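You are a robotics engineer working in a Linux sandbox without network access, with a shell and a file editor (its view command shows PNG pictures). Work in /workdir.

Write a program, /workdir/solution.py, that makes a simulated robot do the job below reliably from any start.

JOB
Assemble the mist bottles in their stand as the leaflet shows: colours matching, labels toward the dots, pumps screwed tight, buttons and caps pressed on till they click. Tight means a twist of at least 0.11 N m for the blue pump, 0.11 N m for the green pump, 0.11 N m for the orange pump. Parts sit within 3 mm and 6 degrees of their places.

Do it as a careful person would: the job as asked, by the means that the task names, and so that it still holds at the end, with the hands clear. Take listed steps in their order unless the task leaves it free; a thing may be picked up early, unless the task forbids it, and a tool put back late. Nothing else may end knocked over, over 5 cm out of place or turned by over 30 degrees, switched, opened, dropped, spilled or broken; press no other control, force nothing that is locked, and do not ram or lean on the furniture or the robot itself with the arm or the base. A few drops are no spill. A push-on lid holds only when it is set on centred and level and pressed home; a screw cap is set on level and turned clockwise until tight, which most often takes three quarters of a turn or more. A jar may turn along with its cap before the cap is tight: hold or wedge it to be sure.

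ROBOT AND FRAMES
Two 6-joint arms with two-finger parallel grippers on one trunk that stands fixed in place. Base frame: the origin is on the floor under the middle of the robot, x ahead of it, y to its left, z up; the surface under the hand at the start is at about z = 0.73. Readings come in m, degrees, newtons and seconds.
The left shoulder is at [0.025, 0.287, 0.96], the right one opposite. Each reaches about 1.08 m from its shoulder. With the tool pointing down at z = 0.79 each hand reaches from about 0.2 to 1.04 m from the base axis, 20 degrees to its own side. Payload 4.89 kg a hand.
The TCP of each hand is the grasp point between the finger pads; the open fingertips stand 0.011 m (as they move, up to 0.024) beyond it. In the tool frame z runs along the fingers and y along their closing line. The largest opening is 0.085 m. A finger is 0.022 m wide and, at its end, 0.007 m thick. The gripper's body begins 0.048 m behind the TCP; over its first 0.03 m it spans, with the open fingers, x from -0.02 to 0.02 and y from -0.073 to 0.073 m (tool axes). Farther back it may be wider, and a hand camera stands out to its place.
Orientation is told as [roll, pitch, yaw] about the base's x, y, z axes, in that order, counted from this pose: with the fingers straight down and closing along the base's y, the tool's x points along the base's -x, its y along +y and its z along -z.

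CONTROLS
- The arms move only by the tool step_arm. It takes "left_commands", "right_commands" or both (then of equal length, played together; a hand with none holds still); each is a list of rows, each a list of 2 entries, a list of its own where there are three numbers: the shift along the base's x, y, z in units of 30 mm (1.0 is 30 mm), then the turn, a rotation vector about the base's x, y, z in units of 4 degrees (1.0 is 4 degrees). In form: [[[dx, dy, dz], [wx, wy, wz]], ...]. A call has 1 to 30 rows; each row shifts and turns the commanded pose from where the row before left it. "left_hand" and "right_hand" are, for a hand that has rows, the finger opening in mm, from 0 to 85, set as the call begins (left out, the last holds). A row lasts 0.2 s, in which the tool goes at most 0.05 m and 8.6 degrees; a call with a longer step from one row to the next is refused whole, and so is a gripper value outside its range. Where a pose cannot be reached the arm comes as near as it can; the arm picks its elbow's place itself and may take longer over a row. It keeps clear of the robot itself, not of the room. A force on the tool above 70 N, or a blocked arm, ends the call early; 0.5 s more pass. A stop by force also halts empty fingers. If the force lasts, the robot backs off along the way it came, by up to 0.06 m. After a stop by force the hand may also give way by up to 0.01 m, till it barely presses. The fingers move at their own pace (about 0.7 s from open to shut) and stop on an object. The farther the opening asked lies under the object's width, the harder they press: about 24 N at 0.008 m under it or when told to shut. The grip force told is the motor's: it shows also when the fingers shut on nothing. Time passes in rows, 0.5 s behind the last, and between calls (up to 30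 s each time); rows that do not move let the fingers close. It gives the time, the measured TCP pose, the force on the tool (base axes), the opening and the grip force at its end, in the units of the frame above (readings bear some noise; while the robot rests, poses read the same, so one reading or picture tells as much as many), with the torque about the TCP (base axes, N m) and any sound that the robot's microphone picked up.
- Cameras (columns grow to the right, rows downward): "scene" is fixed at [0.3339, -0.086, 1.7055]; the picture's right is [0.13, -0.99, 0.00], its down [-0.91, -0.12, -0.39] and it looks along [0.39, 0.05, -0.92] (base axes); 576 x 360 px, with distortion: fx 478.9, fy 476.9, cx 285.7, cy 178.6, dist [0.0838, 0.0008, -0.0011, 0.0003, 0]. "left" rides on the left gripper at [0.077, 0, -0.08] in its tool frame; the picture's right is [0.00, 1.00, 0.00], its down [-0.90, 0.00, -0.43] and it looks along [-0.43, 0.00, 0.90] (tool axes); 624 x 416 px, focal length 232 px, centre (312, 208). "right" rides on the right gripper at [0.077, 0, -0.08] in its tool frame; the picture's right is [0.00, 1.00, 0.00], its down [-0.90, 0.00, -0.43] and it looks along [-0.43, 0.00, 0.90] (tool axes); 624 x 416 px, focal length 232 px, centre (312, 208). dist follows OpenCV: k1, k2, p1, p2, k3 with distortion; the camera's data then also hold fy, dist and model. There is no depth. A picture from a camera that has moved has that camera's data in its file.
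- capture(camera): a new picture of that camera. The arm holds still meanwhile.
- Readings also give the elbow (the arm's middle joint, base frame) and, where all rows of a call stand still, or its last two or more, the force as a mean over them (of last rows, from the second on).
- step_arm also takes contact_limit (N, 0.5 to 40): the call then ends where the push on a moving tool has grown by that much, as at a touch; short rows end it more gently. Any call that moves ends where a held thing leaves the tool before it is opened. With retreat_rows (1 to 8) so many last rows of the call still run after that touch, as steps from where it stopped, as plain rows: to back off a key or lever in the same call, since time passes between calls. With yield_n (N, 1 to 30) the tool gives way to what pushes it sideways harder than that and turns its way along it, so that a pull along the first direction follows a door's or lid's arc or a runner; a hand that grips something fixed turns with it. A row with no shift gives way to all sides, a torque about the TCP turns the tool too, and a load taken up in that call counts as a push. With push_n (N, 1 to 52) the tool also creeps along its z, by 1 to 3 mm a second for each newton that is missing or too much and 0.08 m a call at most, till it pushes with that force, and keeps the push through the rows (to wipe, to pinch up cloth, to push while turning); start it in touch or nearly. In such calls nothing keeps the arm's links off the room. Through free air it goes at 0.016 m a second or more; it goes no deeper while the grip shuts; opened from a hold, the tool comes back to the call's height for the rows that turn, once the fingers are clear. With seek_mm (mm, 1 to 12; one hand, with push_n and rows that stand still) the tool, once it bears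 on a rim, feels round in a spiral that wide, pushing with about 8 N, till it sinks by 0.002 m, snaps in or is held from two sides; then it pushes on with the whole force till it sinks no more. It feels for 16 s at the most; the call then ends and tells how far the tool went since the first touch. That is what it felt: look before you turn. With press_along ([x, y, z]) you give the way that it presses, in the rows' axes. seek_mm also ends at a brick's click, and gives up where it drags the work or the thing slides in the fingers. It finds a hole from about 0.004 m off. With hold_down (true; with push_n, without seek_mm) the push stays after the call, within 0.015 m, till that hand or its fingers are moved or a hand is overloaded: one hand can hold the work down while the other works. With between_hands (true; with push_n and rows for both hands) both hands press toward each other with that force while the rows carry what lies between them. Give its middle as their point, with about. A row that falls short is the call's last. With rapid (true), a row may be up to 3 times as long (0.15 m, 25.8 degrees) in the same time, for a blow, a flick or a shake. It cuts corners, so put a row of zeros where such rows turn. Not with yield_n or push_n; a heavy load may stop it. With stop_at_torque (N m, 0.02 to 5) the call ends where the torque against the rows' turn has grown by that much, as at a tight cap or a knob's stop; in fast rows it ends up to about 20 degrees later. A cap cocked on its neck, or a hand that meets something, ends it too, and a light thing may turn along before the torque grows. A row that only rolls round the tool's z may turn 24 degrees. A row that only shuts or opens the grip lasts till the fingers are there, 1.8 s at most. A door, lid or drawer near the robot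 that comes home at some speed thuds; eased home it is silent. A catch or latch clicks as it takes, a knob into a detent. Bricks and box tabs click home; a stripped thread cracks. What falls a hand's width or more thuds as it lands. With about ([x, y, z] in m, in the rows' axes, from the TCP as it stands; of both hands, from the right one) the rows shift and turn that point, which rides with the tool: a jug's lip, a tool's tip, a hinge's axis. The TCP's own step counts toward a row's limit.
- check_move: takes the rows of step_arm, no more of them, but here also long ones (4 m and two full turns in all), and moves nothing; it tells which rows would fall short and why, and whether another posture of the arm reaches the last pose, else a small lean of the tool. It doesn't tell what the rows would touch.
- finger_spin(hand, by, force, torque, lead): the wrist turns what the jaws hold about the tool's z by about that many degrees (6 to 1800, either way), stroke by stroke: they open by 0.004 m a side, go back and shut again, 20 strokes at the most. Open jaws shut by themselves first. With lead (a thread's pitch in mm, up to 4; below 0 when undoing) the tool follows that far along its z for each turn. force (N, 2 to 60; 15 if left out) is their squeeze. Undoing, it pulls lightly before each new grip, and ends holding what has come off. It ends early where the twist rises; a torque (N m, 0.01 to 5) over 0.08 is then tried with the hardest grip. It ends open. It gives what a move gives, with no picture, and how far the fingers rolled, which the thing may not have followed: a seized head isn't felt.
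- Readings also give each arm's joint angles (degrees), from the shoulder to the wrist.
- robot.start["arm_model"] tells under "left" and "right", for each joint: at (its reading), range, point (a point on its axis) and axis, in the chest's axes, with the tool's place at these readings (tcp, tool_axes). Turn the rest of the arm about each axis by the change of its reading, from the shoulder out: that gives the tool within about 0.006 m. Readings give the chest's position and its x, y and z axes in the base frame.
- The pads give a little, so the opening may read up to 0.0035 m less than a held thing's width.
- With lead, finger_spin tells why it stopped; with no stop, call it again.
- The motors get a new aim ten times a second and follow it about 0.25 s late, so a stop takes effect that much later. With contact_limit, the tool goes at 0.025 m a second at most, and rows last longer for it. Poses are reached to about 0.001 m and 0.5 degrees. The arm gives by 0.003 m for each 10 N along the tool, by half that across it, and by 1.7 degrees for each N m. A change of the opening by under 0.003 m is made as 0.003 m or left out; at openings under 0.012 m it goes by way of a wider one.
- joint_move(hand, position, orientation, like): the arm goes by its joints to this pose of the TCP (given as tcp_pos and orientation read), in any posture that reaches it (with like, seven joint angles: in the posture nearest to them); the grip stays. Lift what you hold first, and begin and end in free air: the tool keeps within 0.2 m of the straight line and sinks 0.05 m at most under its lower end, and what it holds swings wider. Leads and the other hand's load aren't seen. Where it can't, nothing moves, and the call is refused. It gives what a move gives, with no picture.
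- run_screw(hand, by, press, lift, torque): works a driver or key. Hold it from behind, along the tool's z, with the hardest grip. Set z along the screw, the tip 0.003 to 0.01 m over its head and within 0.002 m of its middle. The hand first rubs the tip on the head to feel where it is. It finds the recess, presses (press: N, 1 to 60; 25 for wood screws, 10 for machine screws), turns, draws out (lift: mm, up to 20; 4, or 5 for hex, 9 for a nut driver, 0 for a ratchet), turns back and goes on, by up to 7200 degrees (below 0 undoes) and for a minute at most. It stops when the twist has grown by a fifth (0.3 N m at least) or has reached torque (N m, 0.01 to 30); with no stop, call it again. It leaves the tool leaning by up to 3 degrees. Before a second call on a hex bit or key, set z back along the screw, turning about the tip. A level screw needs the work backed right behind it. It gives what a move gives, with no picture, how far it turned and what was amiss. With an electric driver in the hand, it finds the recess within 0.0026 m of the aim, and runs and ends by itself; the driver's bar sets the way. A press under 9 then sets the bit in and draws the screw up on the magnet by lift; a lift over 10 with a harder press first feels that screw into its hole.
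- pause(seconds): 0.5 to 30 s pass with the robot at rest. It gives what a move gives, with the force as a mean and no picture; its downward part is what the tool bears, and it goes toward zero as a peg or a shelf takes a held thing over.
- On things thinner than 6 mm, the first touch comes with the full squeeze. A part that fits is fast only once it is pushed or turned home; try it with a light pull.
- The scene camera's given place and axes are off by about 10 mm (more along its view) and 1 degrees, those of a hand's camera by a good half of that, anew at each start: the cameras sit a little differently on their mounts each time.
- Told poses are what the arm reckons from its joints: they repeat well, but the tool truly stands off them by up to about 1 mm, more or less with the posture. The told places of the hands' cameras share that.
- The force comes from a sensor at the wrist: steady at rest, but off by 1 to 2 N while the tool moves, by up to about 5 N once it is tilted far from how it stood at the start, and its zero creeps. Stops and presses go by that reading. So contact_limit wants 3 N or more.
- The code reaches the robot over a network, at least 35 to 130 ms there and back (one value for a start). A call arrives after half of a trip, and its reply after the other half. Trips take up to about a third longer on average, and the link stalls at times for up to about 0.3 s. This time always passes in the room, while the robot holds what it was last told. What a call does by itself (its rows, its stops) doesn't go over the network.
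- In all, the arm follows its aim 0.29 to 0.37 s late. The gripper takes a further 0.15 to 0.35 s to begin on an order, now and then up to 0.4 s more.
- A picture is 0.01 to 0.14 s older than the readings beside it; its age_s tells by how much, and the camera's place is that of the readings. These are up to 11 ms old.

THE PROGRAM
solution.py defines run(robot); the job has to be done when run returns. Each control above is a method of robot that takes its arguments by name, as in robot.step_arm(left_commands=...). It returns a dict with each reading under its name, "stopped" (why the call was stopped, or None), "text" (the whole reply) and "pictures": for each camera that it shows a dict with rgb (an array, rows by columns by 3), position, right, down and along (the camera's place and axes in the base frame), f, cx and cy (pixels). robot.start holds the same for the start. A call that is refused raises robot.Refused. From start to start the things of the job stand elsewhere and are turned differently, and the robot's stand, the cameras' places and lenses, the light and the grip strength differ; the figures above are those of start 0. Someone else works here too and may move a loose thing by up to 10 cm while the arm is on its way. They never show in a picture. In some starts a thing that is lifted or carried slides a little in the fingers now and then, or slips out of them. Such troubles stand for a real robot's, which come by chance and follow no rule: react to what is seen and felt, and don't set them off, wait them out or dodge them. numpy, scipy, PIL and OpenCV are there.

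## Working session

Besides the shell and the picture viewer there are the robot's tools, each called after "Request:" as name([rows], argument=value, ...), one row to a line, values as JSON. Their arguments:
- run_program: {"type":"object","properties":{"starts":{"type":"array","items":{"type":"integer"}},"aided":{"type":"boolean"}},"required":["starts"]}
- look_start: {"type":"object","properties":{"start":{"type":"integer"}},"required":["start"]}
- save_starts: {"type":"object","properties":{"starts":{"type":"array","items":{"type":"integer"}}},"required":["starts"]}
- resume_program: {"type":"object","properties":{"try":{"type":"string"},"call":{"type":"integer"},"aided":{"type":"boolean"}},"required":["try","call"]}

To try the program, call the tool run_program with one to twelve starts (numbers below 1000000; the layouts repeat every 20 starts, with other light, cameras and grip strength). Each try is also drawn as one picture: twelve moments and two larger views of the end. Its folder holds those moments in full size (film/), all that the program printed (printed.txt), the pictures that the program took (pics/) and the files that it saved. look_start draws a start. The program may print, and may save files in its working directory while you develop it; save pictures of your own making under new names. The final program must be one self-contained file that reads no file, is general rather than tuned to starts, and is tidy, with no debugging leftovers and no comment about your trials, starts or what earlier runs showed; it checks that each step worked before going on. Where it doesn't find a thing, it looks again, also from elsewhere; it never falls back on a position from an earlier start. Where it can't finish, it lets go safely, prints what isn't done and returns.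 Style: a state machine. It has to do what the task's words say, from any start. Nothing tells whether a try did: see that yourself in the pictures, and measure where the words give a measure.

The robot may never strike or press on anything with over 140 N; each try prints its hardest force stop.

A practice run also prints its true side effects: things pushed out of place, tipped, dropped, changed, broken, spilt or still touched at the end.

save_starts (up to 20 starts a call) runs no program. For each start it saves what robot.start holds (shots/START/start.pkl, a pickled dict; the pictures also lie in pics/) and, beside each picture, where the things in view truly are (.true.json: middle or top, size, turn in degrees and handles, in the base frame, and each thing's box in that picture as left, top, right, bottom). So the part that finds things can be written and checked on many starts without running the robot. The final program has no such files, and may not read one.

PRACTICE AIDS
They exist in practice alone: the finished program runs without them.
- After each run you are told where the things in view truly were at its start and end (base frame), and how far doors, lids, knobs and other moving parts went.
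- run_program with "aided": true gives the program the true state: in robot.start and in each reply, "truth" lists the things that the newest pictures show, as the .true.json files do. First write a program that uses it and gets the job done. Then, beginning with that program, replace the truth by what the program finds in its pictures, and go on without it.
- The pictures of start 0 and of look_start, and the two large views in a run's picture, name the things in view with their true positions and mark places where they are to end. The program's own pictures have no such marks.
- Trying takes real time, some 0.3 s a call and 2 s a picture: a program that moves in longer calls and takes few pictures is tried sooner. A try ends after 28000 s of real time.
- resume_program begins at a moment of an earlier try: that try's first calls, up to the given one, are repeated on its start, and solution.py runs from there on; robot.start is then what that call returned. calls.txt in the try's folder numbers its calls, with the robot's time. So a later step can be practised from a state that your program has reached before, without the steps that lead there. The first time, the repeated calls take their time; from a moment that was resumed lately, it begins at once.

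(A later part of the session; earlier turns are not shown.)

```bash
cd /workdir/dev; cat src/60_parts.py src/70_planning.py
```

```text
# ------------------------------------------------------------------------------- finding the parts

BORNE_OUT, WELL_BORNE_OUT = 0.35, 0.5       # shares of a part's outline
OUTLINE_LAG = 1.5                           # rounded edges make a held part seem this much farther


def resting_poses(kind):
    """Ways in which a part can rest on a level surface through the origin."""
    lying = shift(0, 0, kind.radius) @ turn(Y, 90.0)
    standing = shift(0, 0, kind.half_length)
    if kind is PUMP:
        return list(turn(Z, np.arange(0, 360, 45.0)) @ lying)
    if kind is BOTTLE:
        return [*(turn(Z, np.arange(0, 90, 22.5)) @ standing),
                *(turn(Z, np.arange(0, 360, 30.0)) @ lying)]
    return [standing, *(turn(Z, np.arange(0, 180, 30.0)) @ lying)]


class Finder:
    """Finds one part in some views."""

    def __init__(self, world, part, views):
        self.world, self.part, self.kind, self.views = world, part, part.kind, views
        self.things = world.things([part])
        self.alike = world.same_colour(part)

    def measure(self, pose, reach):
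        hulls = [carry(pose, hull) for hull in self.kind.hulls]
        return join([view.outline_edges(hulls, self.alike, reach, self.things, self.part.colour)
                     for view in self.views])

    def fill(self, view, points):
        """How much of the part's colour a view shows at some points; None if it can't tell."""
        seen = view.sees(points, self.things)
        if seen.mean() < 0.7:
            return None
        return view.sample(view.likeness(self.part.colour), view.project(points[seen])).mean()

    def is_gone(self, pose):
        """Whether the newest view that shows a pose's place finds it empty."""
        points = carry(pose, self.kind.hulls[0] * 0.8)
        fills = [self.fill(view, points) for view in self.views
                 if length(view.eye - place(pose)) < 400]
        fills = [fill for fill in fills if fill is not None]
        return bool(fills) and fills[-1] < 0.25

    def ground(self, points):
        """The height of what a part would rest on at each point."""
        heights = self.world.height(points)
        for top in (self.world.board @ RACK[0], self.world.stand @ STAND):
            local = carry(inv(top), points)
            over = (np.abs(local[:, :2]) < 1).all(1) & (local[:, 2] > 1)
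            heights[over] = top[2, 3] + top[2, 2]
        return heights

    def hints(self):
        """Places that patches of the right colour and size point to, with the views that agree."""
        world, kind = self.world, self.kind
        levels = world.board[2, 3] + np.array([-BOARD_THICKNESS, 0, STAND_HEIGHT, 88])
        heights = {kind.radius, kind.half_length + 2}
        blobs = [view.blobs(self.part.colour, self.alike) for view in self.views]
        points = [np.zeros((0, 3))]
        for view, (middles, _) in zip(self.views, blobs):
            for level, height in itertools.product(levels, heights) if len(middles) else ():
                found = view.on_level(middles, level + height)
                points.append(found[np.abs(self.ground(found) - level) < 3])
        points = np.concatenate(points)
        local = carry(inv(world.board @ TABLE), points)
        points = points[(np.abs(local[:, :2]) < 1).all(1)]
        agree = np.zeros((len(points), len(self.views)))
        for index, (view, (middles, angles)) in enumerate(zip(self.views, blobs)):
            if not len(points):
                break
            away = length(points - view.eye)[:, None]
            miss = length(unit(points - view.eye)[:, None] - view.rays(middles)) * away
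            areas = angles * away ** 2
            size = np.maximum(np.log(kind.areas[0] / areas), np.log(areas / kind.areas[1]))
            match = np.exp(-(miss / (0.6 * kind.radius + 1)) ** 2 - (size.clip(0) / 0.5) ** 2)
            seen = view.sees(points, self.things) & (away[:, 0] < 550)
            agree[:, index] = seen * match.max(1, initial=0)
            likeness = cv2.dilate(view.likeness(self.part.colour), np.ones((7, 7)))
            empty = view.sample(likeness, view.project(points)) < 0.3
            agree[seen & empty & (agree[:, index] < 0.1), :index] *= 0.3
        hints = []
        for best in np.argsort(-agree.sum(1)):
            if agree[best].max() > 0.3 and all(length(points[best] - point) > 2 * kind.radius
                                               for point, _ in hints):
                views = [view for view, vote in zip(self.views, agree[best]) if vote > 0.15]
                hints.append((points[best], views))
        return hints[:3]

    def reaches(self, point):
        size = self.views[0].focal * self.kind.radius / min(length(view.eye - point)
                                                           for view in self.views)
        return np.maximum(np.array([0.7, 0.5, 0.3, 0.15, 0]) * size, 2)

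    def settle(self, pose, freedom, reaches):
        """Refine a pose. It has no support if it ends up inside something."""
        pose, backing = refine(pose, freedom, self.measure, reaches)
        loose = [part for part in self.world.parts if not part.mounted]
        gap = clearance(pose @ self.kind.boxes[None, :1], self.world.things(loose))[0]
        return pose, backing * (gap > -8)

    def fit_at(self, point, freedom=SLIDE):
        """The resting pose near a point that the views bear out best, and its support."""
        floor = shift(point[0], point[1], self.ground(point[None])[0])
        starts = [floor @ pose for pose in resting_poses(self.kind)]
        if self.kind is PUMP and floor[2, 3] > self.world.board[2, 3] + STAND_HEIGHT + 10:
            starts = [floor @ shift(0, 0, PUMP.half_length)]
        starts = [pose for pose in starts if pose[2, 3] > point[2] - 18] or starts
        reaches = self.reaches(point)
        fits = [self.settle(pose, SLIDE, reaches[:3]) for pose in starts]
        fits.sort(key=lambda fit: -fit[1])
        fits = [self.settle(pose, freedom, reaches[2:]) for pose, _ in fits[:3]]
        seat = self.world.seat(self.part)
        if length(place(seat) - point) < 25:
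            fits += [refine(shift(0, 0, rise) @ seat, PERCH, self.measure, reaches[2:])
                     for rise in (0, 4, 8, 12)]
        return max(fits, key=lambda fit: fit[1])

    def fit_leaning(self, point):
        """Like fit_at, for a part that may lean on something."""
        starts = frame(point) @ turn(Z, np.arange(0, 360, 45.0)) @ turn(Y, 55.0)
        if self.kind in (BOTTLE, PUMP):
            starts = [*starts, *(starts @ turn(Y, 60.0))]
        reaches = self.reaches(point)
        fits = [self.settle(pose, TUMBLE, np.repeat(reaches[:3], 2)) for pose in starts]
        return self.settle(max(fits, key=lambda fit: fit[1])[0], TUMBLE, reaches[2:])

    def fit(self, point, freedom=SLIDE):
        """The best pose near a point, at rest or else leaning, and its support."""
        pose, backing = self.fit_at(point, freedom)
        if 0.1 < backing < WELL_BORNE_OUT and len(self.views) > 1 and not self.part.laid:
            leaning, more = self.fit_leaning(point)
            if more > backing + 0.15:
                return leaning, more
        return pose, backing

    def follow(self, pose, rise=0.0):
        """Fit a pose that is nearly known. Gives it and its support, or None if it is hidden."""
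        turns = self.kind.square or 5 < slant(pose) < 175
        if len(self.measure(pose, 2).weights) < 16:
            return pose, None
        return refine(pose, np.diag([3, 3, rise, 0, 0, 5 * turns]), self.measure, (5, 3, 2, 2))

    def slid_hold(self, hold):
        """The part's pose in the tool frame if it is clearly no longer the given one, else None."""
        tool = self.views[0].tool
        x, y, z = tool[:3, :3].T
        freedom = np.array([(*x, 0, 0, 0), (*z, 0, 0, 0), (0, 0, 0, *y)])
        unmoved = refine(tool @ hold, 0.5 * freedom, self.measure, (2, 2))[1]
        if unmoved > WELL_BORNE_OUT:
            slides = shift((0, 0, 0, 0, 3, -3), 0, (0, -3, 3, 6, 0, 0))
        else:
            slides = shift(*np.meshgrid(np.arange(-8, 9, 4), 0, np.arange(-6, 22, 3)))
        starts = tool @ slides.reshape(-1, 4, 4) @ hold
        pose, backing = max((refine(start, 2 * freedom, self.measure, (4, 3, 2, 2))
                             for start in starts), key=lambda fit: fit[1])
        dev_note("load", unmoved, backing, place(inv(tool) @ pose - hold))
        if backing < max(unmoved + 0.2, 0.45):
            return None
        return inv(tool) @ frame(OUTLINE_LAG * unit(self.views[0].eye - place(pose))) @ pose

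    def inspect(self):
        """Whether the part is seen to sit right on the stand, and its pose if it is there at all."""
        seat = self.part.pose
        pose, backing = self.follow(seat, rise=6.0)
        dev_note("inspect", self.part.name, place(pose - seat), backing)
        if backing is not None and backing < BORNE_OUT:
            return False, None
        labelled = self.kind is not BOTTLE or self.label_mark(self.views[0], pose) > -0.2
        return labelled and pose[2, 3] - seat[2, 3] < 2.5, pose

    def search(self):
        """The merit and the pose of the best fit in all the views; no pose if there is none."""
        best, hints = (0.0, None), self.hints()
        for fit, (point, views) in itertools.product((Finder.fit_at, Finder.fit_leaning), hints):
            leaning = fit is Finder.fit_leaning
            if leaning and (best[0] > 0.5 or len(views) < 2):
                continue
            nearest = sorted(views, key=lambda view: length(view.eye - point))[:3]
            pose, backing = fit(Finder(self.world, self.part, nearest), point)
            raised = self.ground(point[None])[0] > self.world.board[2, 3] + 10
            merit = backing - 0.3 / len(views) + 0.15 * (raised == (self.kind is PUMP) and not leaning)
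            if merit > max(best[0], 0.35) and not self.is_gone(pose):
                best = merit, pose
        return best

    def face_colours(self, view, face, spots):
        """How squarely a view shows a face, and the colours at spots on it and which are seen."""
        spots = carry(face, spots)
        return (ramp(axis(face) @ unit(view.eye - place(face)), 0.15, 0.4),
                view.sample(view.tone, view.project(spots)) ** 2 + 2, view.sees(spots, self.things))

    def label_mark(self, view, pose):
        """How clearly a view shows a bottle's label where a pose has it (1), or none there (-1)."""
        spots = shift(*np.meshgrid(np.add.outer(LABEL_SPAN, (-4, 4)), np.arange(-10, 11)), 0)
        face = pose @ turn(Y, -90.0) @ shift(0, 0, BOTTLE.radius)
        weight, rgb, seen = self.face_colours(view, face, place(spots))
        levels = np.log(rgb.min(-1))
        steps = [(levels[:, inside] - levels[:, outside])[seen[:, inside] & seen[:, outside]]
                 for inside, outside in ((1, 0), (2, 3))]
        clear = [ramp(np.median(step), 0.12, 0.42) if len(step) > 10 else 0.5 for step in steps]
        return weight * (2 * np.mean(clear) - 1)

    def hole_mark(self, view, pose):
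        """The same for the hole of a button or a cap."""
        spots = np.stack([ring(self.kind.bore - less, 0) for less in np.arange(0, 2.1, 0.25)], 1)
        face = pose @ turn(Y, 180.0) @ shift(0, 0, self.kind.half_length)
        weight, rgb, seen = self.face_colours(view, face, spots)
        levels = np.log(rgb.sum(-1))[seen.all(1)]
        steps = np.abs(levels[:, 4:] - levels[:, :-4]).max(1)
        clear = ramp(np.percentile(steps, 60), 0.12, 0.32) if len(steps) > 12 else 0.5
        return weight * (2 * clear - 1)

    def neck_mark(self, view, pose):
        """The same for the narrow end of a bottle or a pump."""
        body, neck = (carry(pose, hull) for hull in self.kind.hulls)
        spots = (neck + neck.mean(0)) / 2
        clear = view.outside(spots, body) & view.sees(spots, self.things)
        likeness = view.sample(view.likeness(self.part.colour), view.project(spots))
        return np.mean(clear * (2 * likeness - 1))

    def orient(self, pose):
        """Turn a pose so that the label, the hole or the neck is where the views show it.

        Gives the pose, how sure that is, and the directions from which a look would tell more.
        """
        flips = turn(Y, np.array([0.0, 180.0]))
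        if self.kind.bore:
            mark, facings = self.hole_mark, -axis(pose @ flips)
        elif slant(pose) > 20:
            mark, facings = self.neck_mark, np.cross(Z, axis(pose @ flips))
        elif self.kind is BOTTLE:
            flips = turn(Z, np.arange(0, 360, 90.0))
            mark, facings = self.label_mark, -axis(pose @ flips, 0)
        else:
            return pose, np.inf, np.zeros((0, 3))
        marks = np.zeros((len(self.views), len(flips)))
        for row, view in zip(marks, self.views):
            apparent = refine(pose, NUDGE, Finder(self.world, self.part, [view]).measure, (3, 2))[0]
            row[:] = [mark(view, apparent @ flip) for flip in flips]
        votes = marks.sum(0) + 0.2 * (np.arange(len(flips)) == 0)
        best, second = np.argsort(-votes)[:2]
        unseen = (np.abs(marks).sum(0) < 0.5) & (facings[:, 2] > -0.5)
        return pose @ flips[best], (marks[:, best] - marks[:, second]).sum(), facings[unseen]


# ---------------------------------------------------------------------------------------- planning

ROUTE_MARGIN, THING_MARGIN, FLOOR_MARGIN = 10.0, 2.5, 0.8
APPROACH = 45.0     # straight way of the fingers to a grasp and back
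HOVER = 12.0        # room under a part that waits over its place
PLAY = 10.0         # by which the jaws open wider than a part
TIGHT_PLAY = 6.0    # the same where there is little room
BRACING_OPENING = 20.0
DEPTHS = (1.5, 3.0, 4.5, 7.0, 9.5)
# Heights and setbacks toward the robot at which a route may cross over.
CROSSINGS = ((0, 0), (840, 0), (870, 0), (900, 0), (940, 0), (990, 0), (900, 70), (870, -30),
             (960, 100), (960, -50), (1030, 60), (1080, 150))
VIEW_TURNS = np.array([tool_pose(ORIGIN, yaw, pitch, roll) for yaw in range(-180, 180, 30)
                       for pitch in (-45, -25, -5, 15, 30) for roll in (-28, 0, 28)])
VIEW_SPOTS = unit(np.array([(0, -0.12, 1), (0, -0.45, 1), (-0.5, -0.15, 1), (0.5, -0.15, 1)]))

# hold: the part's pose in the tool frame; width: between the pads; opening: of the jaws on their
# way in; draw: straight way back with the part; direct: whether it goes to its seat, or is first
# set down for a better grasp
Plan = namedtuple("Plan", "hold width opening draw direct")


class Planner:
    """Chooses routes, viewpoints and grasps for one arm that keep clear of all that is known."""

    def __init__(self, world, arm, other, failures=0):
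        """After failures it makes do with less room, and may brush a loose button or cap aside."""
        self.world, self.arm, self.other = world, arm, other
        self.play = TIGHT_PLAY if failures else PLAY
        self.brush = np.clip(2.0 * failures - 1, 0, 12)
        self.margin, self.grain = (THING_MARGIN, 15.0) if failures < 2 else (0.1, 7.5)

    def other_arm(self):
        return self.other.body(self.other.aim[None], extra=self.other.load_boxes())[0]

    def obstacles(self):
        return np.concatenate([self.world.floor(), self.world.things(), self.other_arm()])

    def is_free(self, tools, opening, margin):
        bodies = self.arm.body(tools, opening, self.arm.load_boxes())
        hazards = np.concatenate([self.obstacles(), self.world.unknown_space()])
        return clearance(bodies, hazards, margin + 1) > margin

    def route(self, goal, opening, margin=ROUTE_MARGIN):
        """Stops that lead to the goal as low as the margin allows, or None."""
        arm, start, hazards = self.arm, self.arm.aim, (self.obstacles(), self.world.unknown_space())
        for level, back in CROSSINGS:
            stops = [start]
            for end in (start, goal):
                if level > end[2, 3] + 2 or back:
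                    stops.append(shift(-back, 0, max(level - end[2, 3], 0)) @ end)
            stops.append(goal)
            tools = np.concatenate([start[None]] + [arm.path(a, b, 12.0, 4.0)
                                                    for a, b in zip(stops, stops[1:])])
            if not arm.reaches(tools[3:]).all():
                continue
            way = np.cumsum(np.r_[0, length(np.diff(place(tools), axis=0))
                                  + 2 * angle_between(tools[1:], tools[:-1])])
            bodies = arm.body(tools, opening, arm.load_boxes())
            gaps = np.array([clearance(bodies, boxes, margin + 5) for boxes in hazards])
            # The way may begin and end closer to things, as long as it leads away from them.
            needed = np.minimum(gaps[:, :1] + 0.08 * way, gaps[:, -1:] + 0.08 * (way[-1] - way)) - 2
            if (gaps >= np.minimum(needed, margin)).all():
                return stops[1:]
        return None

    def viewpoints(self, points, distances, cost, opening, without=()):
        """Tool poses from which the points can be seen, the best first.

        cost rates the directions from the points to the camera.
        """
        arm, target = self.arm, points.mean(0)
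        spots = carry(CAMERA, np.concatenate([VIEW_SPOTS * away for away in distances]))
        rotations = np.repeat(VIEW_TURNS[:, :3, :3], len(spots), 0)
        tools = frame(target - carry(VIEW_TURNS, spots).reshape(-1, 3), rotations)
        tools = tools[arm.reaches(tools)]
        eyes = place(tools @ CAMERA)
        costs = (cost(unit(eyes - target)) + length(eyes - target) / distances[0]
                 + 0.3 * (1 - (unit(target - eyes) * axis(tools @ CAMERA)).sum(1))
                 + np.abs(arm.spin(tools) - arm.spin(arm.aim)) / 600
                 + angle_between(tools, arm.aim) / 600)
        order = np.argsort(costs)[:700]
        tools, eyes, costs = tools[order], eyes[order], costs[order]
        free = self.is_free(tools, opening, 12.0)
        tools, eyes, costs = tools[free], eyes[free], costs[free]
        things = np.concatenate([self.world.things(without), self.other_arm()])
        covered = hidden(eyes[:, None], points, things)
        covered |= hidden(place(CAMERA), carry(inv(tools), points),
                          np.concatenate([finger_boxes(opening), arm.load_boxes()]))
        covered = covered.mean(1)
        return [tools[k] for k in np.argsort(costs + 3 * covered) if covered[k] < 0.6]

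    def room(self, tools, ways, opening, without, base=NO_BOXES, extra=NO_BOXES):
        """The least gap to things when each tool pose is shifted by each of the ways.

        It is negative where the arm can't reach, or where the hand would touch the floor or the
        base, to which it may come closer than to other things.
        """
        arm = self.arm
        light = [part for part in self.world.parts if part.kind.bore and not part.mounted]
        things = np.concatenate([self.world.things([*without, *light]), self.other_arm()])
        things = things[~np.isclose(things[:, None], base).all((2, 3)).any(1)]
        light = self.world.part_boxes([part for part in self.world.parts
                                       if part in without or part not in light])
        under = np.concatenate([self.world.floor(), base])
        gaps = np.where(clearance(arm.body(tools, opening), under, 2.0) < FLOOR_MARGIN, -1.0, 15.0)
        for way in ways:
            moved = frame(way) @ tools
            gaps[~arm.reaches(moved)] = -1.0
            live = gaps > 0
            bodies = arm.body(moved[live], opening, extra)
            gaps[live] = np.min([gaps[live], clearance(bodies, things, 15.0),
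                                 clearance(bodies, light, 15.0) + self.brush], 0)
        return gaps

    def seat_tool(self, part, hold, width):
        """The best tool pose for seating a part that is held so, and its cost; or None."""
        kind, world = part.kind, self.world
        tools = world.seat(part) @ turn(Z, np.arange(0, 360, 360 if kind.square else 15)) @ inv(hold)
        ways = [Z * rise for rise in np.linspace(0, kind.entry + HOVER, 6)]
        gaps = self.room(tools, ways, width + PLAY, [part], world.column(part))
        costs = (axis(tools, 0) @ axis(world.stand, 0) + np.abs(self.arm.spin(tools)) / 200
                 + 0.2 * (8 - gaps).clip(0))
        best = np.argmin(np.where(gaps > THING_MARGIN, costs, np.inf))
        return (tools[best], costs[best]) if gaps[best] > THING_MARGIN else None

    def free_spots(self, part):
        """Places on the board with room to work, the best first, and their costs."""
        world = self.world
        spots = place(world.board @ shift(*np.mgrid[-120:121:20, -280:281:20], 0)).reshape(-1, 3)
        room = clearance(frame(spots)[:, None] @ box(1, 1, (0, 120)), world.things([part]), 80.0)
        costs = (length(spots - part.last_place) / 300 - room / 12
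                 + (length(spots - self.arm.shoulder) - 680).clip(0) / 50)
        chosen = []
        for k in np.argsort(costs):
            if len(chosen) < 16 and (length(spots[chosen] - spots[k]) > 35).all():
                chosen.append(k)
        return spots[chosen], costs[chosen]

    def can_go_on(self, part, rests):
        """For poses in which a part might be left, whether the hand could then stand it up."""
        fingers = -unit(axis(rests) + 1.01 * Z)
        closing = unit(np.cross(Z, axis(rests) + 0.01 * axis(rests, 0)))
        closing = unit(np.cross(fingers, np.cross(closing, fingers)))
        tools = frame(place(rests) + part.kind.grip[0] * axis(rests) - 27 * fingers,
                      np.stack([np.cross(closing, fingers), closing, fingers], -1))
        return np.any([self.room(tools @ turn(Z, spin), [ORIGIN, -fingers * APPROACH],
                                 2 * part.kind.radius + PLAY, [part]) > 8 for spin in (0.0, 180.0)], 0)

    def rest_tool(self, part, hold, width, pitch):
        """The best tool pose for setting a part down with the tool so tilted, and its cost."""
        spots, costs = self.free_spots(part)
        attitude = tool_pose(ORIGIN, 0.0, pitch)
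        rest = attitude @ hold
        foot = np.r_[place(rest)[:2], carry(rest, part.kind.points)[:, 2].min()]
        turned = turn(Z, np.arange(0, 360, 30)) @ frame(-foot) @ attitude
        tools = (frame(spots)[:, None] @ turned).reshape(-1, 4, 4)
        ways = [ORIGIN, Z * HOVER * 2, -axis(tools) * APPROACH]
        gaps = self.room(tools, ways, width + PLAY, [part], extra=hold @ part.kind.boxes)
        costs = (np.repeat(costs - costs[0], len(turned)) + np.abs(self.arm.spin(tools)) / 200
                 + 0.3 * (15 - gaps))
        tools, costs = tools[gaps > 6], costs[gaps > 6]
        if not len(tools):
            return None
        costs += 5 * ~self.can_go_on(part, tools @ hold)
        return tools[costs.argmin()], costs.min()

    def grasps(self, part, across):
        """Tool poses that take a part across its axis or by its ends, their costs, the width."""
        kind, pose = part.kind, part.pose
        if across:
            lying = 5 < slant(pose) < 175 and not kind.square
            first = unit(np.cross(Z, axis(pose))) if lying else axis(pose, 0)
            angles = np.arange(0, 360, 90 if kind.square else self.grain)
            closing = turn(axis(pose), angles)[:, :3, :3] @ first
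        else:
            closing = np.array([axis(pose), -axis(pose)])
        closing = closing[np.abs(closing[:, 2]) < 0.52]
        # Flat ends need not be taken over their middle.
        width, short = (2 * kind.radius, 0) if across else (2 * kind.half_length, kind.radius - 3)
        down = unit(closing * closing[:, 2:] - Z)
        steepest = frame(ORIGIN, np.stack([np.cross(closing, down), closing, down], -1))
        along, deepest = kind.grip
        way, tilt, along, aside, depth = np.array(list(itertools.product(
            range(len(closing)), np.arange(-60, 61, self.grain / 2), {along, 0.6 * along},
            (0, -2.5, 2.5, -5, 5), [d for d in DEPTHS if d <= deepest]))).reshape(-1, 5).T
        tools = (frame(place(pose) + along[:, None] * axis(pose)) @ steepest[np.int32(way)]
                 @ turn(Y, tilt) @ shift(aside, 0, depth - short - fingertip(width)))
        costs = (np.abs(tilt) / 40 + 3 * np.abs(tools[:, 2, 1]) + 0.15 * np.abs(aside)
                 - 2.5 * np.log(np.minimum(depth, 11 - np.abs(aside)))
                 + np.abs(self.arm.spin(tools)) / 250
                 + (along if slant(pose) > 45 else -along) / 20)
        innermost = carry(inv(tools) @ pose, kind.points)[..., 2].min(1)
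        closed = clearance(tools[:, None] @ finger_boxes(width), self.world.floor(), 2.0)
        keep = self.arm.reaches(tools) & (innermost > -26) & (closed >= FLOOR_MARGIN)
        return tools[keep], costs[keep], width

    @staticmethod
    def endings(part, holds):
        """What may follow some grasps, the most useful first: seat the part, stand it up, lay it
        down, stand it on its head. Yields costs, and the tool's tilts for setting it down."""
        bend = np.degrees(np.arctan2(holds[:, 0, 2], -holds[:, 2, 2]))
        if abs(holds[0, 1, 2]) > 0.5:
            yield np.zeros((1, len(holds))), np.zeros((1, len(holds)))
            return
        # A pump can be seated at a slant of the tool, if it is sure to have lain level.
        limit = 50 if part.kind is PUMP and part.laid else 1
        yield np.where(np.abs(bend) < limit, np.abs(bend) / 20, np.inf)[None], None
        # A button is too short for a full quarter turn near the floor, but it rights itself.
        slack = np.array([0.0, 12.0, 24.0] if part.kind is BUTTON else [0.0])[:, None]
        for goal in {BOTTLE: (0, 90), PUMP: (90,)}.get(part.kind, (0, 90, 180)):
            pitch = bend - np.where(bend < 0, -1, 1) * (goal + slack)
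            yield np.where(np.abs(pitch) <= 62, np.abs(pitch) / 40 + slack / 12, np.inf), pitch

    def plan(self, part, aside=False):
        """The best way to take a part and to go on with it, or None."""
        for across in (True, False) if part.kind.bore else (True,):
            tools, costs, width = self.grasps(part, across)
            for extra, pitches in self.endings(part, inv(tools) @ part.pose) if len(tools) else ():
                if pitches is not None or not aside:
                    plan = self.best_plan(part, tools, width, costs + extra, pitches)
                    if plan:
                        return plan
        return None

    def best_plan(self, part, tools, width, costs, pitches):
        draw = PUMP.entry if part.kind is PUMP and slant(part.pose) <= 20 else APPROACH
        useful = np.isfinite(costs).any(0)
        ways = [-axis(tools[useful]) * back for back in np.linspace(0, draw, 4)]
        gaps = np.full(len(tools), -1.0)
        opening = width + self.play
        gaps[useful] = self.room(tools[useful], ways, opening, [part], self.world.beneath(part))
        costs = np.where(gaps > self.margin, costs + 0.4 * (10 - gaps).clip(0), np.inf)
        plans, ends = [], {}
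        for flat in np.argsort(costs, None)[:np.isfinite(costs).sum()]:
            option, k = np.unravel_index(flat, costs.shape)
            hold = inv(tools[k]) @ part.pose
            key = (option, *hold[:3, (0 if part.kind.square else 2):].round(1).ravel())
            if key not in ends:
                ends[key] = (self.seat_tool(part, hold, width) if pitches is None
                             else self.rest_tool(part, hold, width, pitches[option, k]))
            if ends[key]:
                plan = Plan(hold, width, opening, draw, pitches is None)
                plans.append((costs[option, k] + ends[key][1], plan))
            if len(plans) == 4 or len(ends) > 40:
                break
        return min(plans, key=lambda plan: plan[0])[1] if plans else None

    def resting_place(self, part, hold, width):
        """The most useful pose in which a part that is held so can be set down, or None."""
        for costs, pitches in self.endings(part, hold[None]):
            for option in np.nonzero(np.isfinite(costs[:, 0]))[0] if pitches is not None else ():
                end = self.rest_tool(part, hold, width, pitches[option, 0])
                if end:
                    return end[0] @ hold
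        return None

    def bracing_tools(self):
        """Tool poses, the best first, in which the fingertips press on the stand's front strip."""
        world, other = self.world, self.other
        x, y, yaw, pitch, spin = np.array(list(itertools.product(
            (-32, -28), np.arange(-77.5, 78, 15.5), (-40, -20, 0, 20, 40), (-55, -45, -35),
            (0, 180)))).T
        tools = world.stand @ tool_pose(np.c_[x, y, 0 * x], yaw, pitch) @ turn(Z, spin)
        tools = tools @ shift(np.where(spin, 11, -11), 0, -fingertip(BRACING_OPENING))
        stand = world.stand @ STAND[None]
        gaps = self.room(frame(2 * Z) @ tools, [ORIGIN, 25 * Z, 25 * Z - axis(tools) * APPROACH],
                         BRACING_OPENING, [], stand)
        swept = other.body(other.aim @ turn(Z, np.arange(0, 360, 30.0)), FULL_OPENING)[:, :-4]
        apart = clearance(self.arm.body(tools, BRACING_OPENING), swept.reshape(-1, 4, 4))
        overhang = 17 * np.abs(np.sin(np.radians(yaw))) - x - STAND_HALF[0]
        costs = (np.abs(self.arm.spin(tools)) / 200 + np.abs(yaw) / 60 + np.abs(y) / 60
                 + 0.3 * (8 - gaps).clip(0) + 0.05 * (40 - apart))
        keep = (gaps > THING_MARGIN) & (apart > 12) & (overhang < -2)
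        return tools[keep][np.argsort(costs[keep])]
```

```bash
cd /workdir/dev; sed -n 1,300p src/80_job.py
```

```text
# ----------------------------------------------------------------------------------------- the job

State = enum.Enum("State", "FIND_BOARD CALIBRATE SURVEY CHOOSE LOOK PLAN PICK SET_DOWN FIT SCREW "
                           "INSPECT RECOVER FINISH")

LOOKOUTS = ((480, 250, 1060), (600, 200, 1080), (380, 330, 1080))
PARKING = (400, 450, 1030)
# Yaw, pitch and roll of the tool, and how far to the side of the picture the stand is.
CALIBRATION_VIEWS = ((0, -25, 0, 0.45), (0, 25, 0, -0.45), (75, 0, -20, 0.3), (-80, -25, 0, -0.5),
                     (-100, 20, 20, 0.5), (-160, -15, 0, 0))
STAND_BORNE_OUT = 0.65
BRACING_FORCE = 26.0
MAX_SETBACKS, MAX_JOLTS = 60, 4


def sameness(ways, target, views):
    """How much each direction from a target repeats those of some views."""
    return sum(2 * np.exp((ways @ unit(view.eye - target) - 1) / 0.35) for view in views)


class Job:
    """The state machine. Each state is a method that does its step and names the next state."""

    def __init__(self, robot):
        self.robot = robot
        self.world = World()
        self.arms = [Arm(robot, "left"), Arm(robot, "right")]
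        self.arm = self.arms[0]       # the one at work
        self.views = []               # the pictures since a part was last moved
        self.close_views = []         # those of them that were taken for the part at hand
        self.part = None
        self.aside = False            # whether it is only to be moved out of the way
        self.plan_made = None
        self.origin = None            # its pose when it was taken
        self.lookouts = list(LOOKOUTS)
        self.setbacks = 0
        self.stumbles = 0             # setbacks since the part was taken

    # ---- moving

    def other(self, arm):
        return self.arms[arm is self.arms[0]]

    def planner(self, arm=None, failures=0):
        arm = arm or self.arm
        return Planner(self.world, arm, self.other(arm), failures)

    def go(self, goal, opening=None, arm=None, settle=0):
        """Travel to a pose; the jaws narrow before the way and widen after it."""
        arm = arm or self.arm
        narrow = opening if opening is not None and opening < arm.opening - 3 else None
        doubt = 20 * (arm.jolts + (not self.world.slots))
        for margin in (ROUTE_MARGIN + doubt, ROUTE_MARGIN, 3.0):
            stops = self.planner(arm).route(goal, narrow or arm.opening, margin)
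            if stops:
                break
        else:
            raise Setback(f"the {arm.name} arm finds no free way")
        arm.move(*stops, opening=narrow, settle=settle)
        if opening is not None and opening > arm.opening + 1:
            arm.set_jaws(opening)

    def park(self, arm):
        goal = tool_pose(np.multiply(PARKING, (1, arm.side, 1)))
        if length(place(arm.aim) - place(goal)) > 20:
            self.go(goal, arm=arm)

    def use(self, arm):
        self.park(self.other(arm))
        self.arm = arm

    def arm_near(self, point):
        return self.arm if abs(point[1]) < 60 else self.arms[int(point[1] < 0)]

    def let_go(self, pose):
        """Open the jaws and back off along the fingers; the part stays in the given pose."""
        arm, part = self.arm, self.part
        arm.set_jaws(self.plan_made.width + PLAY)
        arm.load, arm.clicked = None, False
        part.held, part.pose, part.last_place = False, pose, place(pose)
        self.views, self.close_views = [], []
        arm.way_out = arm.aim @ shift(0, 0, -APPROACH)
        arm.back_off()

    # ---- seeing

    def snap(self, arm=None):
        """Take a picture; it also tells just where the tool stands."""
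        arm = arm or self.arm
        picture = self.robot.capture(camera=arm.name)["pictures"][arm.name]
        screens = np.concatenate([self.planner(arm).other_arm(), arm.aim @ arm.load_boxes()])
        view = View(arm, picture, screens)
        arm.bias += 0.2 * (place(arm.measured()) - place(view.tool))
        arm.aim = view.tool
        self.views = self.views[-24:] + [view]
        return view

    def look_at(self, points, distances, cost, without=(), opening=40.0):
        """A picture of the points, if need be from farther off; None if there is no viewpoint."""
        opening = None if self.arm.load else min(self.arm.opening, opening)
        planner, width = self.planner(), opening or self.arm.opening
        for more in (0, 90):
            tools = planner.viewpoints(points, np.add(distances, more), cost, width, without)
            for tool in tools[:12]:
                if planner.route(tool, width):
                    self.go(tool, opening, settle=2)
                    return self.snap()
            self.park(self.arm)
        return None

    def review(self):
        """Forget loose parts whose places are seen empty, and look for the unknown ones."""
        world = self.world
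        for part in world.parts:
            if part.pose is not None and not part.mounted:
                if Finder(world, part, self.views[-1:]).is_gone(part.pose):
                    part.pose = None
        for kinds, colour in itertools.product(([BOTTLE], [PUMP, CAP, BUTTON]), COLOURS):
            finds = {part: Finder(world, part, self.views).search() for part in world.missing()
                     if part.kind in kinds and part.colour == colour}
            taken = []
            for part in sorted(finds, key=lambda part: -finds[part][0]):
                pose = finds[part][1]
                if pose is not None and any(length(place(pose) - other) < 60 for other in taken):
                    pose = Finder(world, part, self.views).search()[1]
                if pose is not None:
                    part.pose, part.last_place = pose, place(pose)
                    taken.append(place(pose))

    def locate_stand(self):
        """Measure the stand from the front; if it has been moved, look for it."""
        world, earlier = self.world, []
        target, front = place(world.stand), world.stand[:3, :3] @ unit(Z - 1.2 * X)
        riders = [part for part in world.parts if part.mounted]
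        for distances in ((200, 240), (330, 380), (330, 380), (260, 330), (380, 450)):
            view = self.look_at(carry(world.stand, ring(60, 0, 6) * (0.5, 1, 0)), distances,
                                lambda ways: 4 * (1 - ways @ front) + sameness(ways, target, earlier),
                                riders)
            if view is None:
                continue
            earlier.append(view)
            found = seek_stand(view, world.stand, world.part_boxes())[0]
            boxes = found @ inv(world.stand) @ world.part_boxes(set(world.parts) - set(riders))
            found = fit_stand([view], shift(0, 0, target[2] - found[2, 3]) @ found, boxes)[0]
            found, backing = check_stand(view, found, boxes)
            dev_note("located", place(found) - target, heading(found), backing)
            if backing > STAND_BORNE_OUT - 0.04 * len(earlier):
                world.set_stand(found)
                return
        raise Setback("the stand is not to be found")

    def follow_stand(self, view):
        """Tell whether a picture shows the stand in its place; if not, find that place anew."""
        stand, backing = check_stand(view, self.world.stand, self.world.part_boxes())
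        dev_note("stand", place(stand - self.world.stand), backing)
        if backing > STAND_BORNE_OUT:
            self.world.set_stand(stand)
        else:
            self.locate_stand()
        return backing > STAND_BORNE_OUT

    def is_gripping(self):
        return abs(self.arm.jaw_gap() - self.plan_made.width + 1) < 3.8

    def check_grip(self):
        if not self.is_gripping():
            raise Setback(f"the {self.part.name} is not in the hand")

    def follow_load(self, view):
        """Notice whether the part has slid in the fingers."""
        self.check_grip()
        hold = Finder(self.world, self.part, [view.unscreened()]).slid_hold(self.arm.hold)
        if hold is not None:
            print(f"The {self.part.name} has slid in the fingers.")
            dev_note("slid", place(hold - self.arm.hold), angle_between(hold, self.arm.hold))
            self.arm.hold = hold

    def hover(self, target, rise):
        """Bring the part to wait above a target, which is asked for anew after each picture."""
        arm, stand_seen = self.arm, not self.plan_made.direct
        for _ in range(6):
            self.go(shift(0, 0, rise) @ target() @ inv(arm.hold), settle=2)
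            view = self.snap()
            self.follow_load(view)
            if not stand_seen:
                self.follow_stand(view)
                stand_seen = True
            above = shift(0, 0, rise) @ target() @ inv(arm.hold)
            if length(place(above) - place(arm.aim)) < 4 and angle_between(above, arm.aim) < 3:
                return above
        raise Setback(f"the {self.part.name} does not come to rest over its place")

    # ---- the states

    def find_board(self):
        if not self.lookouts:
            print("The board and the stand were not found.")
            return State.FINISH
        lookout, self.views = self.lookouts.pop(0), []
        for arm in self.arms:
            arm.move(shift(0, 0, max(0, 1000 - arm.aim[2, 3])) @ arm.aim,
                     tool_pose(np.multiply(lookout, (1, arm.side, 1))), settle=2)
            self.snap(arm)
        self.world.board = find_board(self.views)
        if self.world.board is None:
            return State.FIND_BOARD
        for view in self.views:
            view.arm.board_colour = board_colour(view, self.world.board)
        fits = [find_stand(view, self.world.board[2, 3] + STAND_HEIGHT) for view in self.views]
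        stand, backing = max(fits, key=lambda fit: fit[1])
        if backing < 0.35:
            return State.FIND_BOARD
        self.world.stand = stand
        return State.CALIBRATE

    def calibrate(self):
        """Find out from views of the stand how each camera sits on its hand."""
        world = self.world
        for arm in self.arms:
            self.use(arm)
            for yaw, pitch, roll, aside in CALIBRATION_VIEWS:
                attitude = tool_pose(ORIGIN, yaw * arm.side, pitch, roll * arm.side)
                sight = unit(np.array([aside * arm.side, -0.3, 1]))
                spots = carry(attitude @ CAMERA, np.arange(180, 380, 15)[:, None] * sight)
                tools = frame(place(world.stand) - spots) @ attitude
                tools = tools[arm.reaches(tools)]
                tools = tools[self.planner().is_free(tools, arm.opening, 20.0)]
                if len(tools) and self.planner().route(tools[0], arm.opening):
                    self.go(tools[0], settle=2)
                    self.snap()
            views = [view for view in self.views if view.arm is arm]
            stand, agreeing = calibrate(arm, views, world.stand)
            dev_note("calibrated", len(views), agreeing, place(stand), heading(stand), place(arm.mount))
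            if agreeing < 5:
                arm.mount = np.eye(4)
                return State.FIND_BOARD
            if arm is self.arms[0]:
                world.stand = stand
            elif length(place(world.stand) - place(stand)) < 6:
                arm.offset = arm.offset + place(world.stand) - place(stand)
        world.slots = read_dots(self.views, world.stand)
        world.board[2, 3] = world.stand[2, 3] - STAND_HEIGHT
        world.board = fit_board(self.views, world.board, world.fixtures())[0]
        self.review()
        return State.SURVEY

    def survey(self):
        """Look wherever a missing part may lie unseen, the likeliest places first."""
        world = self.world
        grid = place(shift(*np.mgrid[-330:211:20, -470:471:20], 0))
        cells = carry(world.board, grid)
        cells[..., 2] = world.height(cells.reshape(-1, 3)).reshape(grid.shape[:2]) + 7
        odds = np.exp(-length((np.abs(grid[..., :2]) - BOARD_HALF).clip(0)) / 150)
        odds[hidden(cells + 60 * Z, cells, world.fixtures()[len(RACK):])] = 0
        for _ in range(12):
            if not world.missing():
                break
            chance = odds * sum(1 if part.last_place is None else
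                                0.05 + np.exp(-(length((cells - part.last_place)[..., :2]) / 130) ** 2)
                                for part in world.missing())
            for view in self.views:
                chance *= 1 - 0.8 * view.sees(cells, world.things()) * ramp(
                    length(cells - view.eye), 480, 330)
            best = np.unravel_index((chance * gaussian_filter(chance, 3)).argmax(), chance.shape)
            target = cells[best]
            odds[length(cells - target) < 30] *= 0.3
            self.use(self.arm_near(target))
            earlier = [view for view in self.views if view.sees(target[None], world.things())[0]]
            if not self.look_at(target + ring(6, 0, 4), (270, 330), lambda ways: 2 * (1 - ways[:, 2])
                                + sameness(ways, target, earlier), opening=FULL_OPENING):
                odds[length(cells - target) < 60] = 0
            self.review()
        for part in world.missing():
            print(f"The {part.name} was not found.")
            part.attempts += MAX_ATTEMPTS // 3 + 1
            if part.last_place is not None and part in world.due(part.kind):
                part.pose = world.seat(part)      # to be looked for there, too
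        return State.CHOOSE

    def choose(self):
        """Take up the next part in the leaflet's order."""
        world = self.world
        self.close_views, self.aside = [], False
        for kind in KINDS:
            due = world.due(kind)
            if any(part.pose is None for part in due):
                return State.SURVEY
            if due:
                self.part = min(due, key=lambda part: (
                    part.attempts, length(place(part.pose) - place(world.stand) + 150 * X)))
                return State.SCREW if self.part.mounted else State.LOOK
            if any(part.kind is kind and part.done and not part.inspected for part in world.parts):
                return State.INSPECT
        return State.FINISH

    def look(self):
        """Measure the part from close by, and see where its label or its hole is."""
        world, part = self.world, self.part
        if not self.close_views:
            self.use(self.arm_near(place(part.pose)))
```

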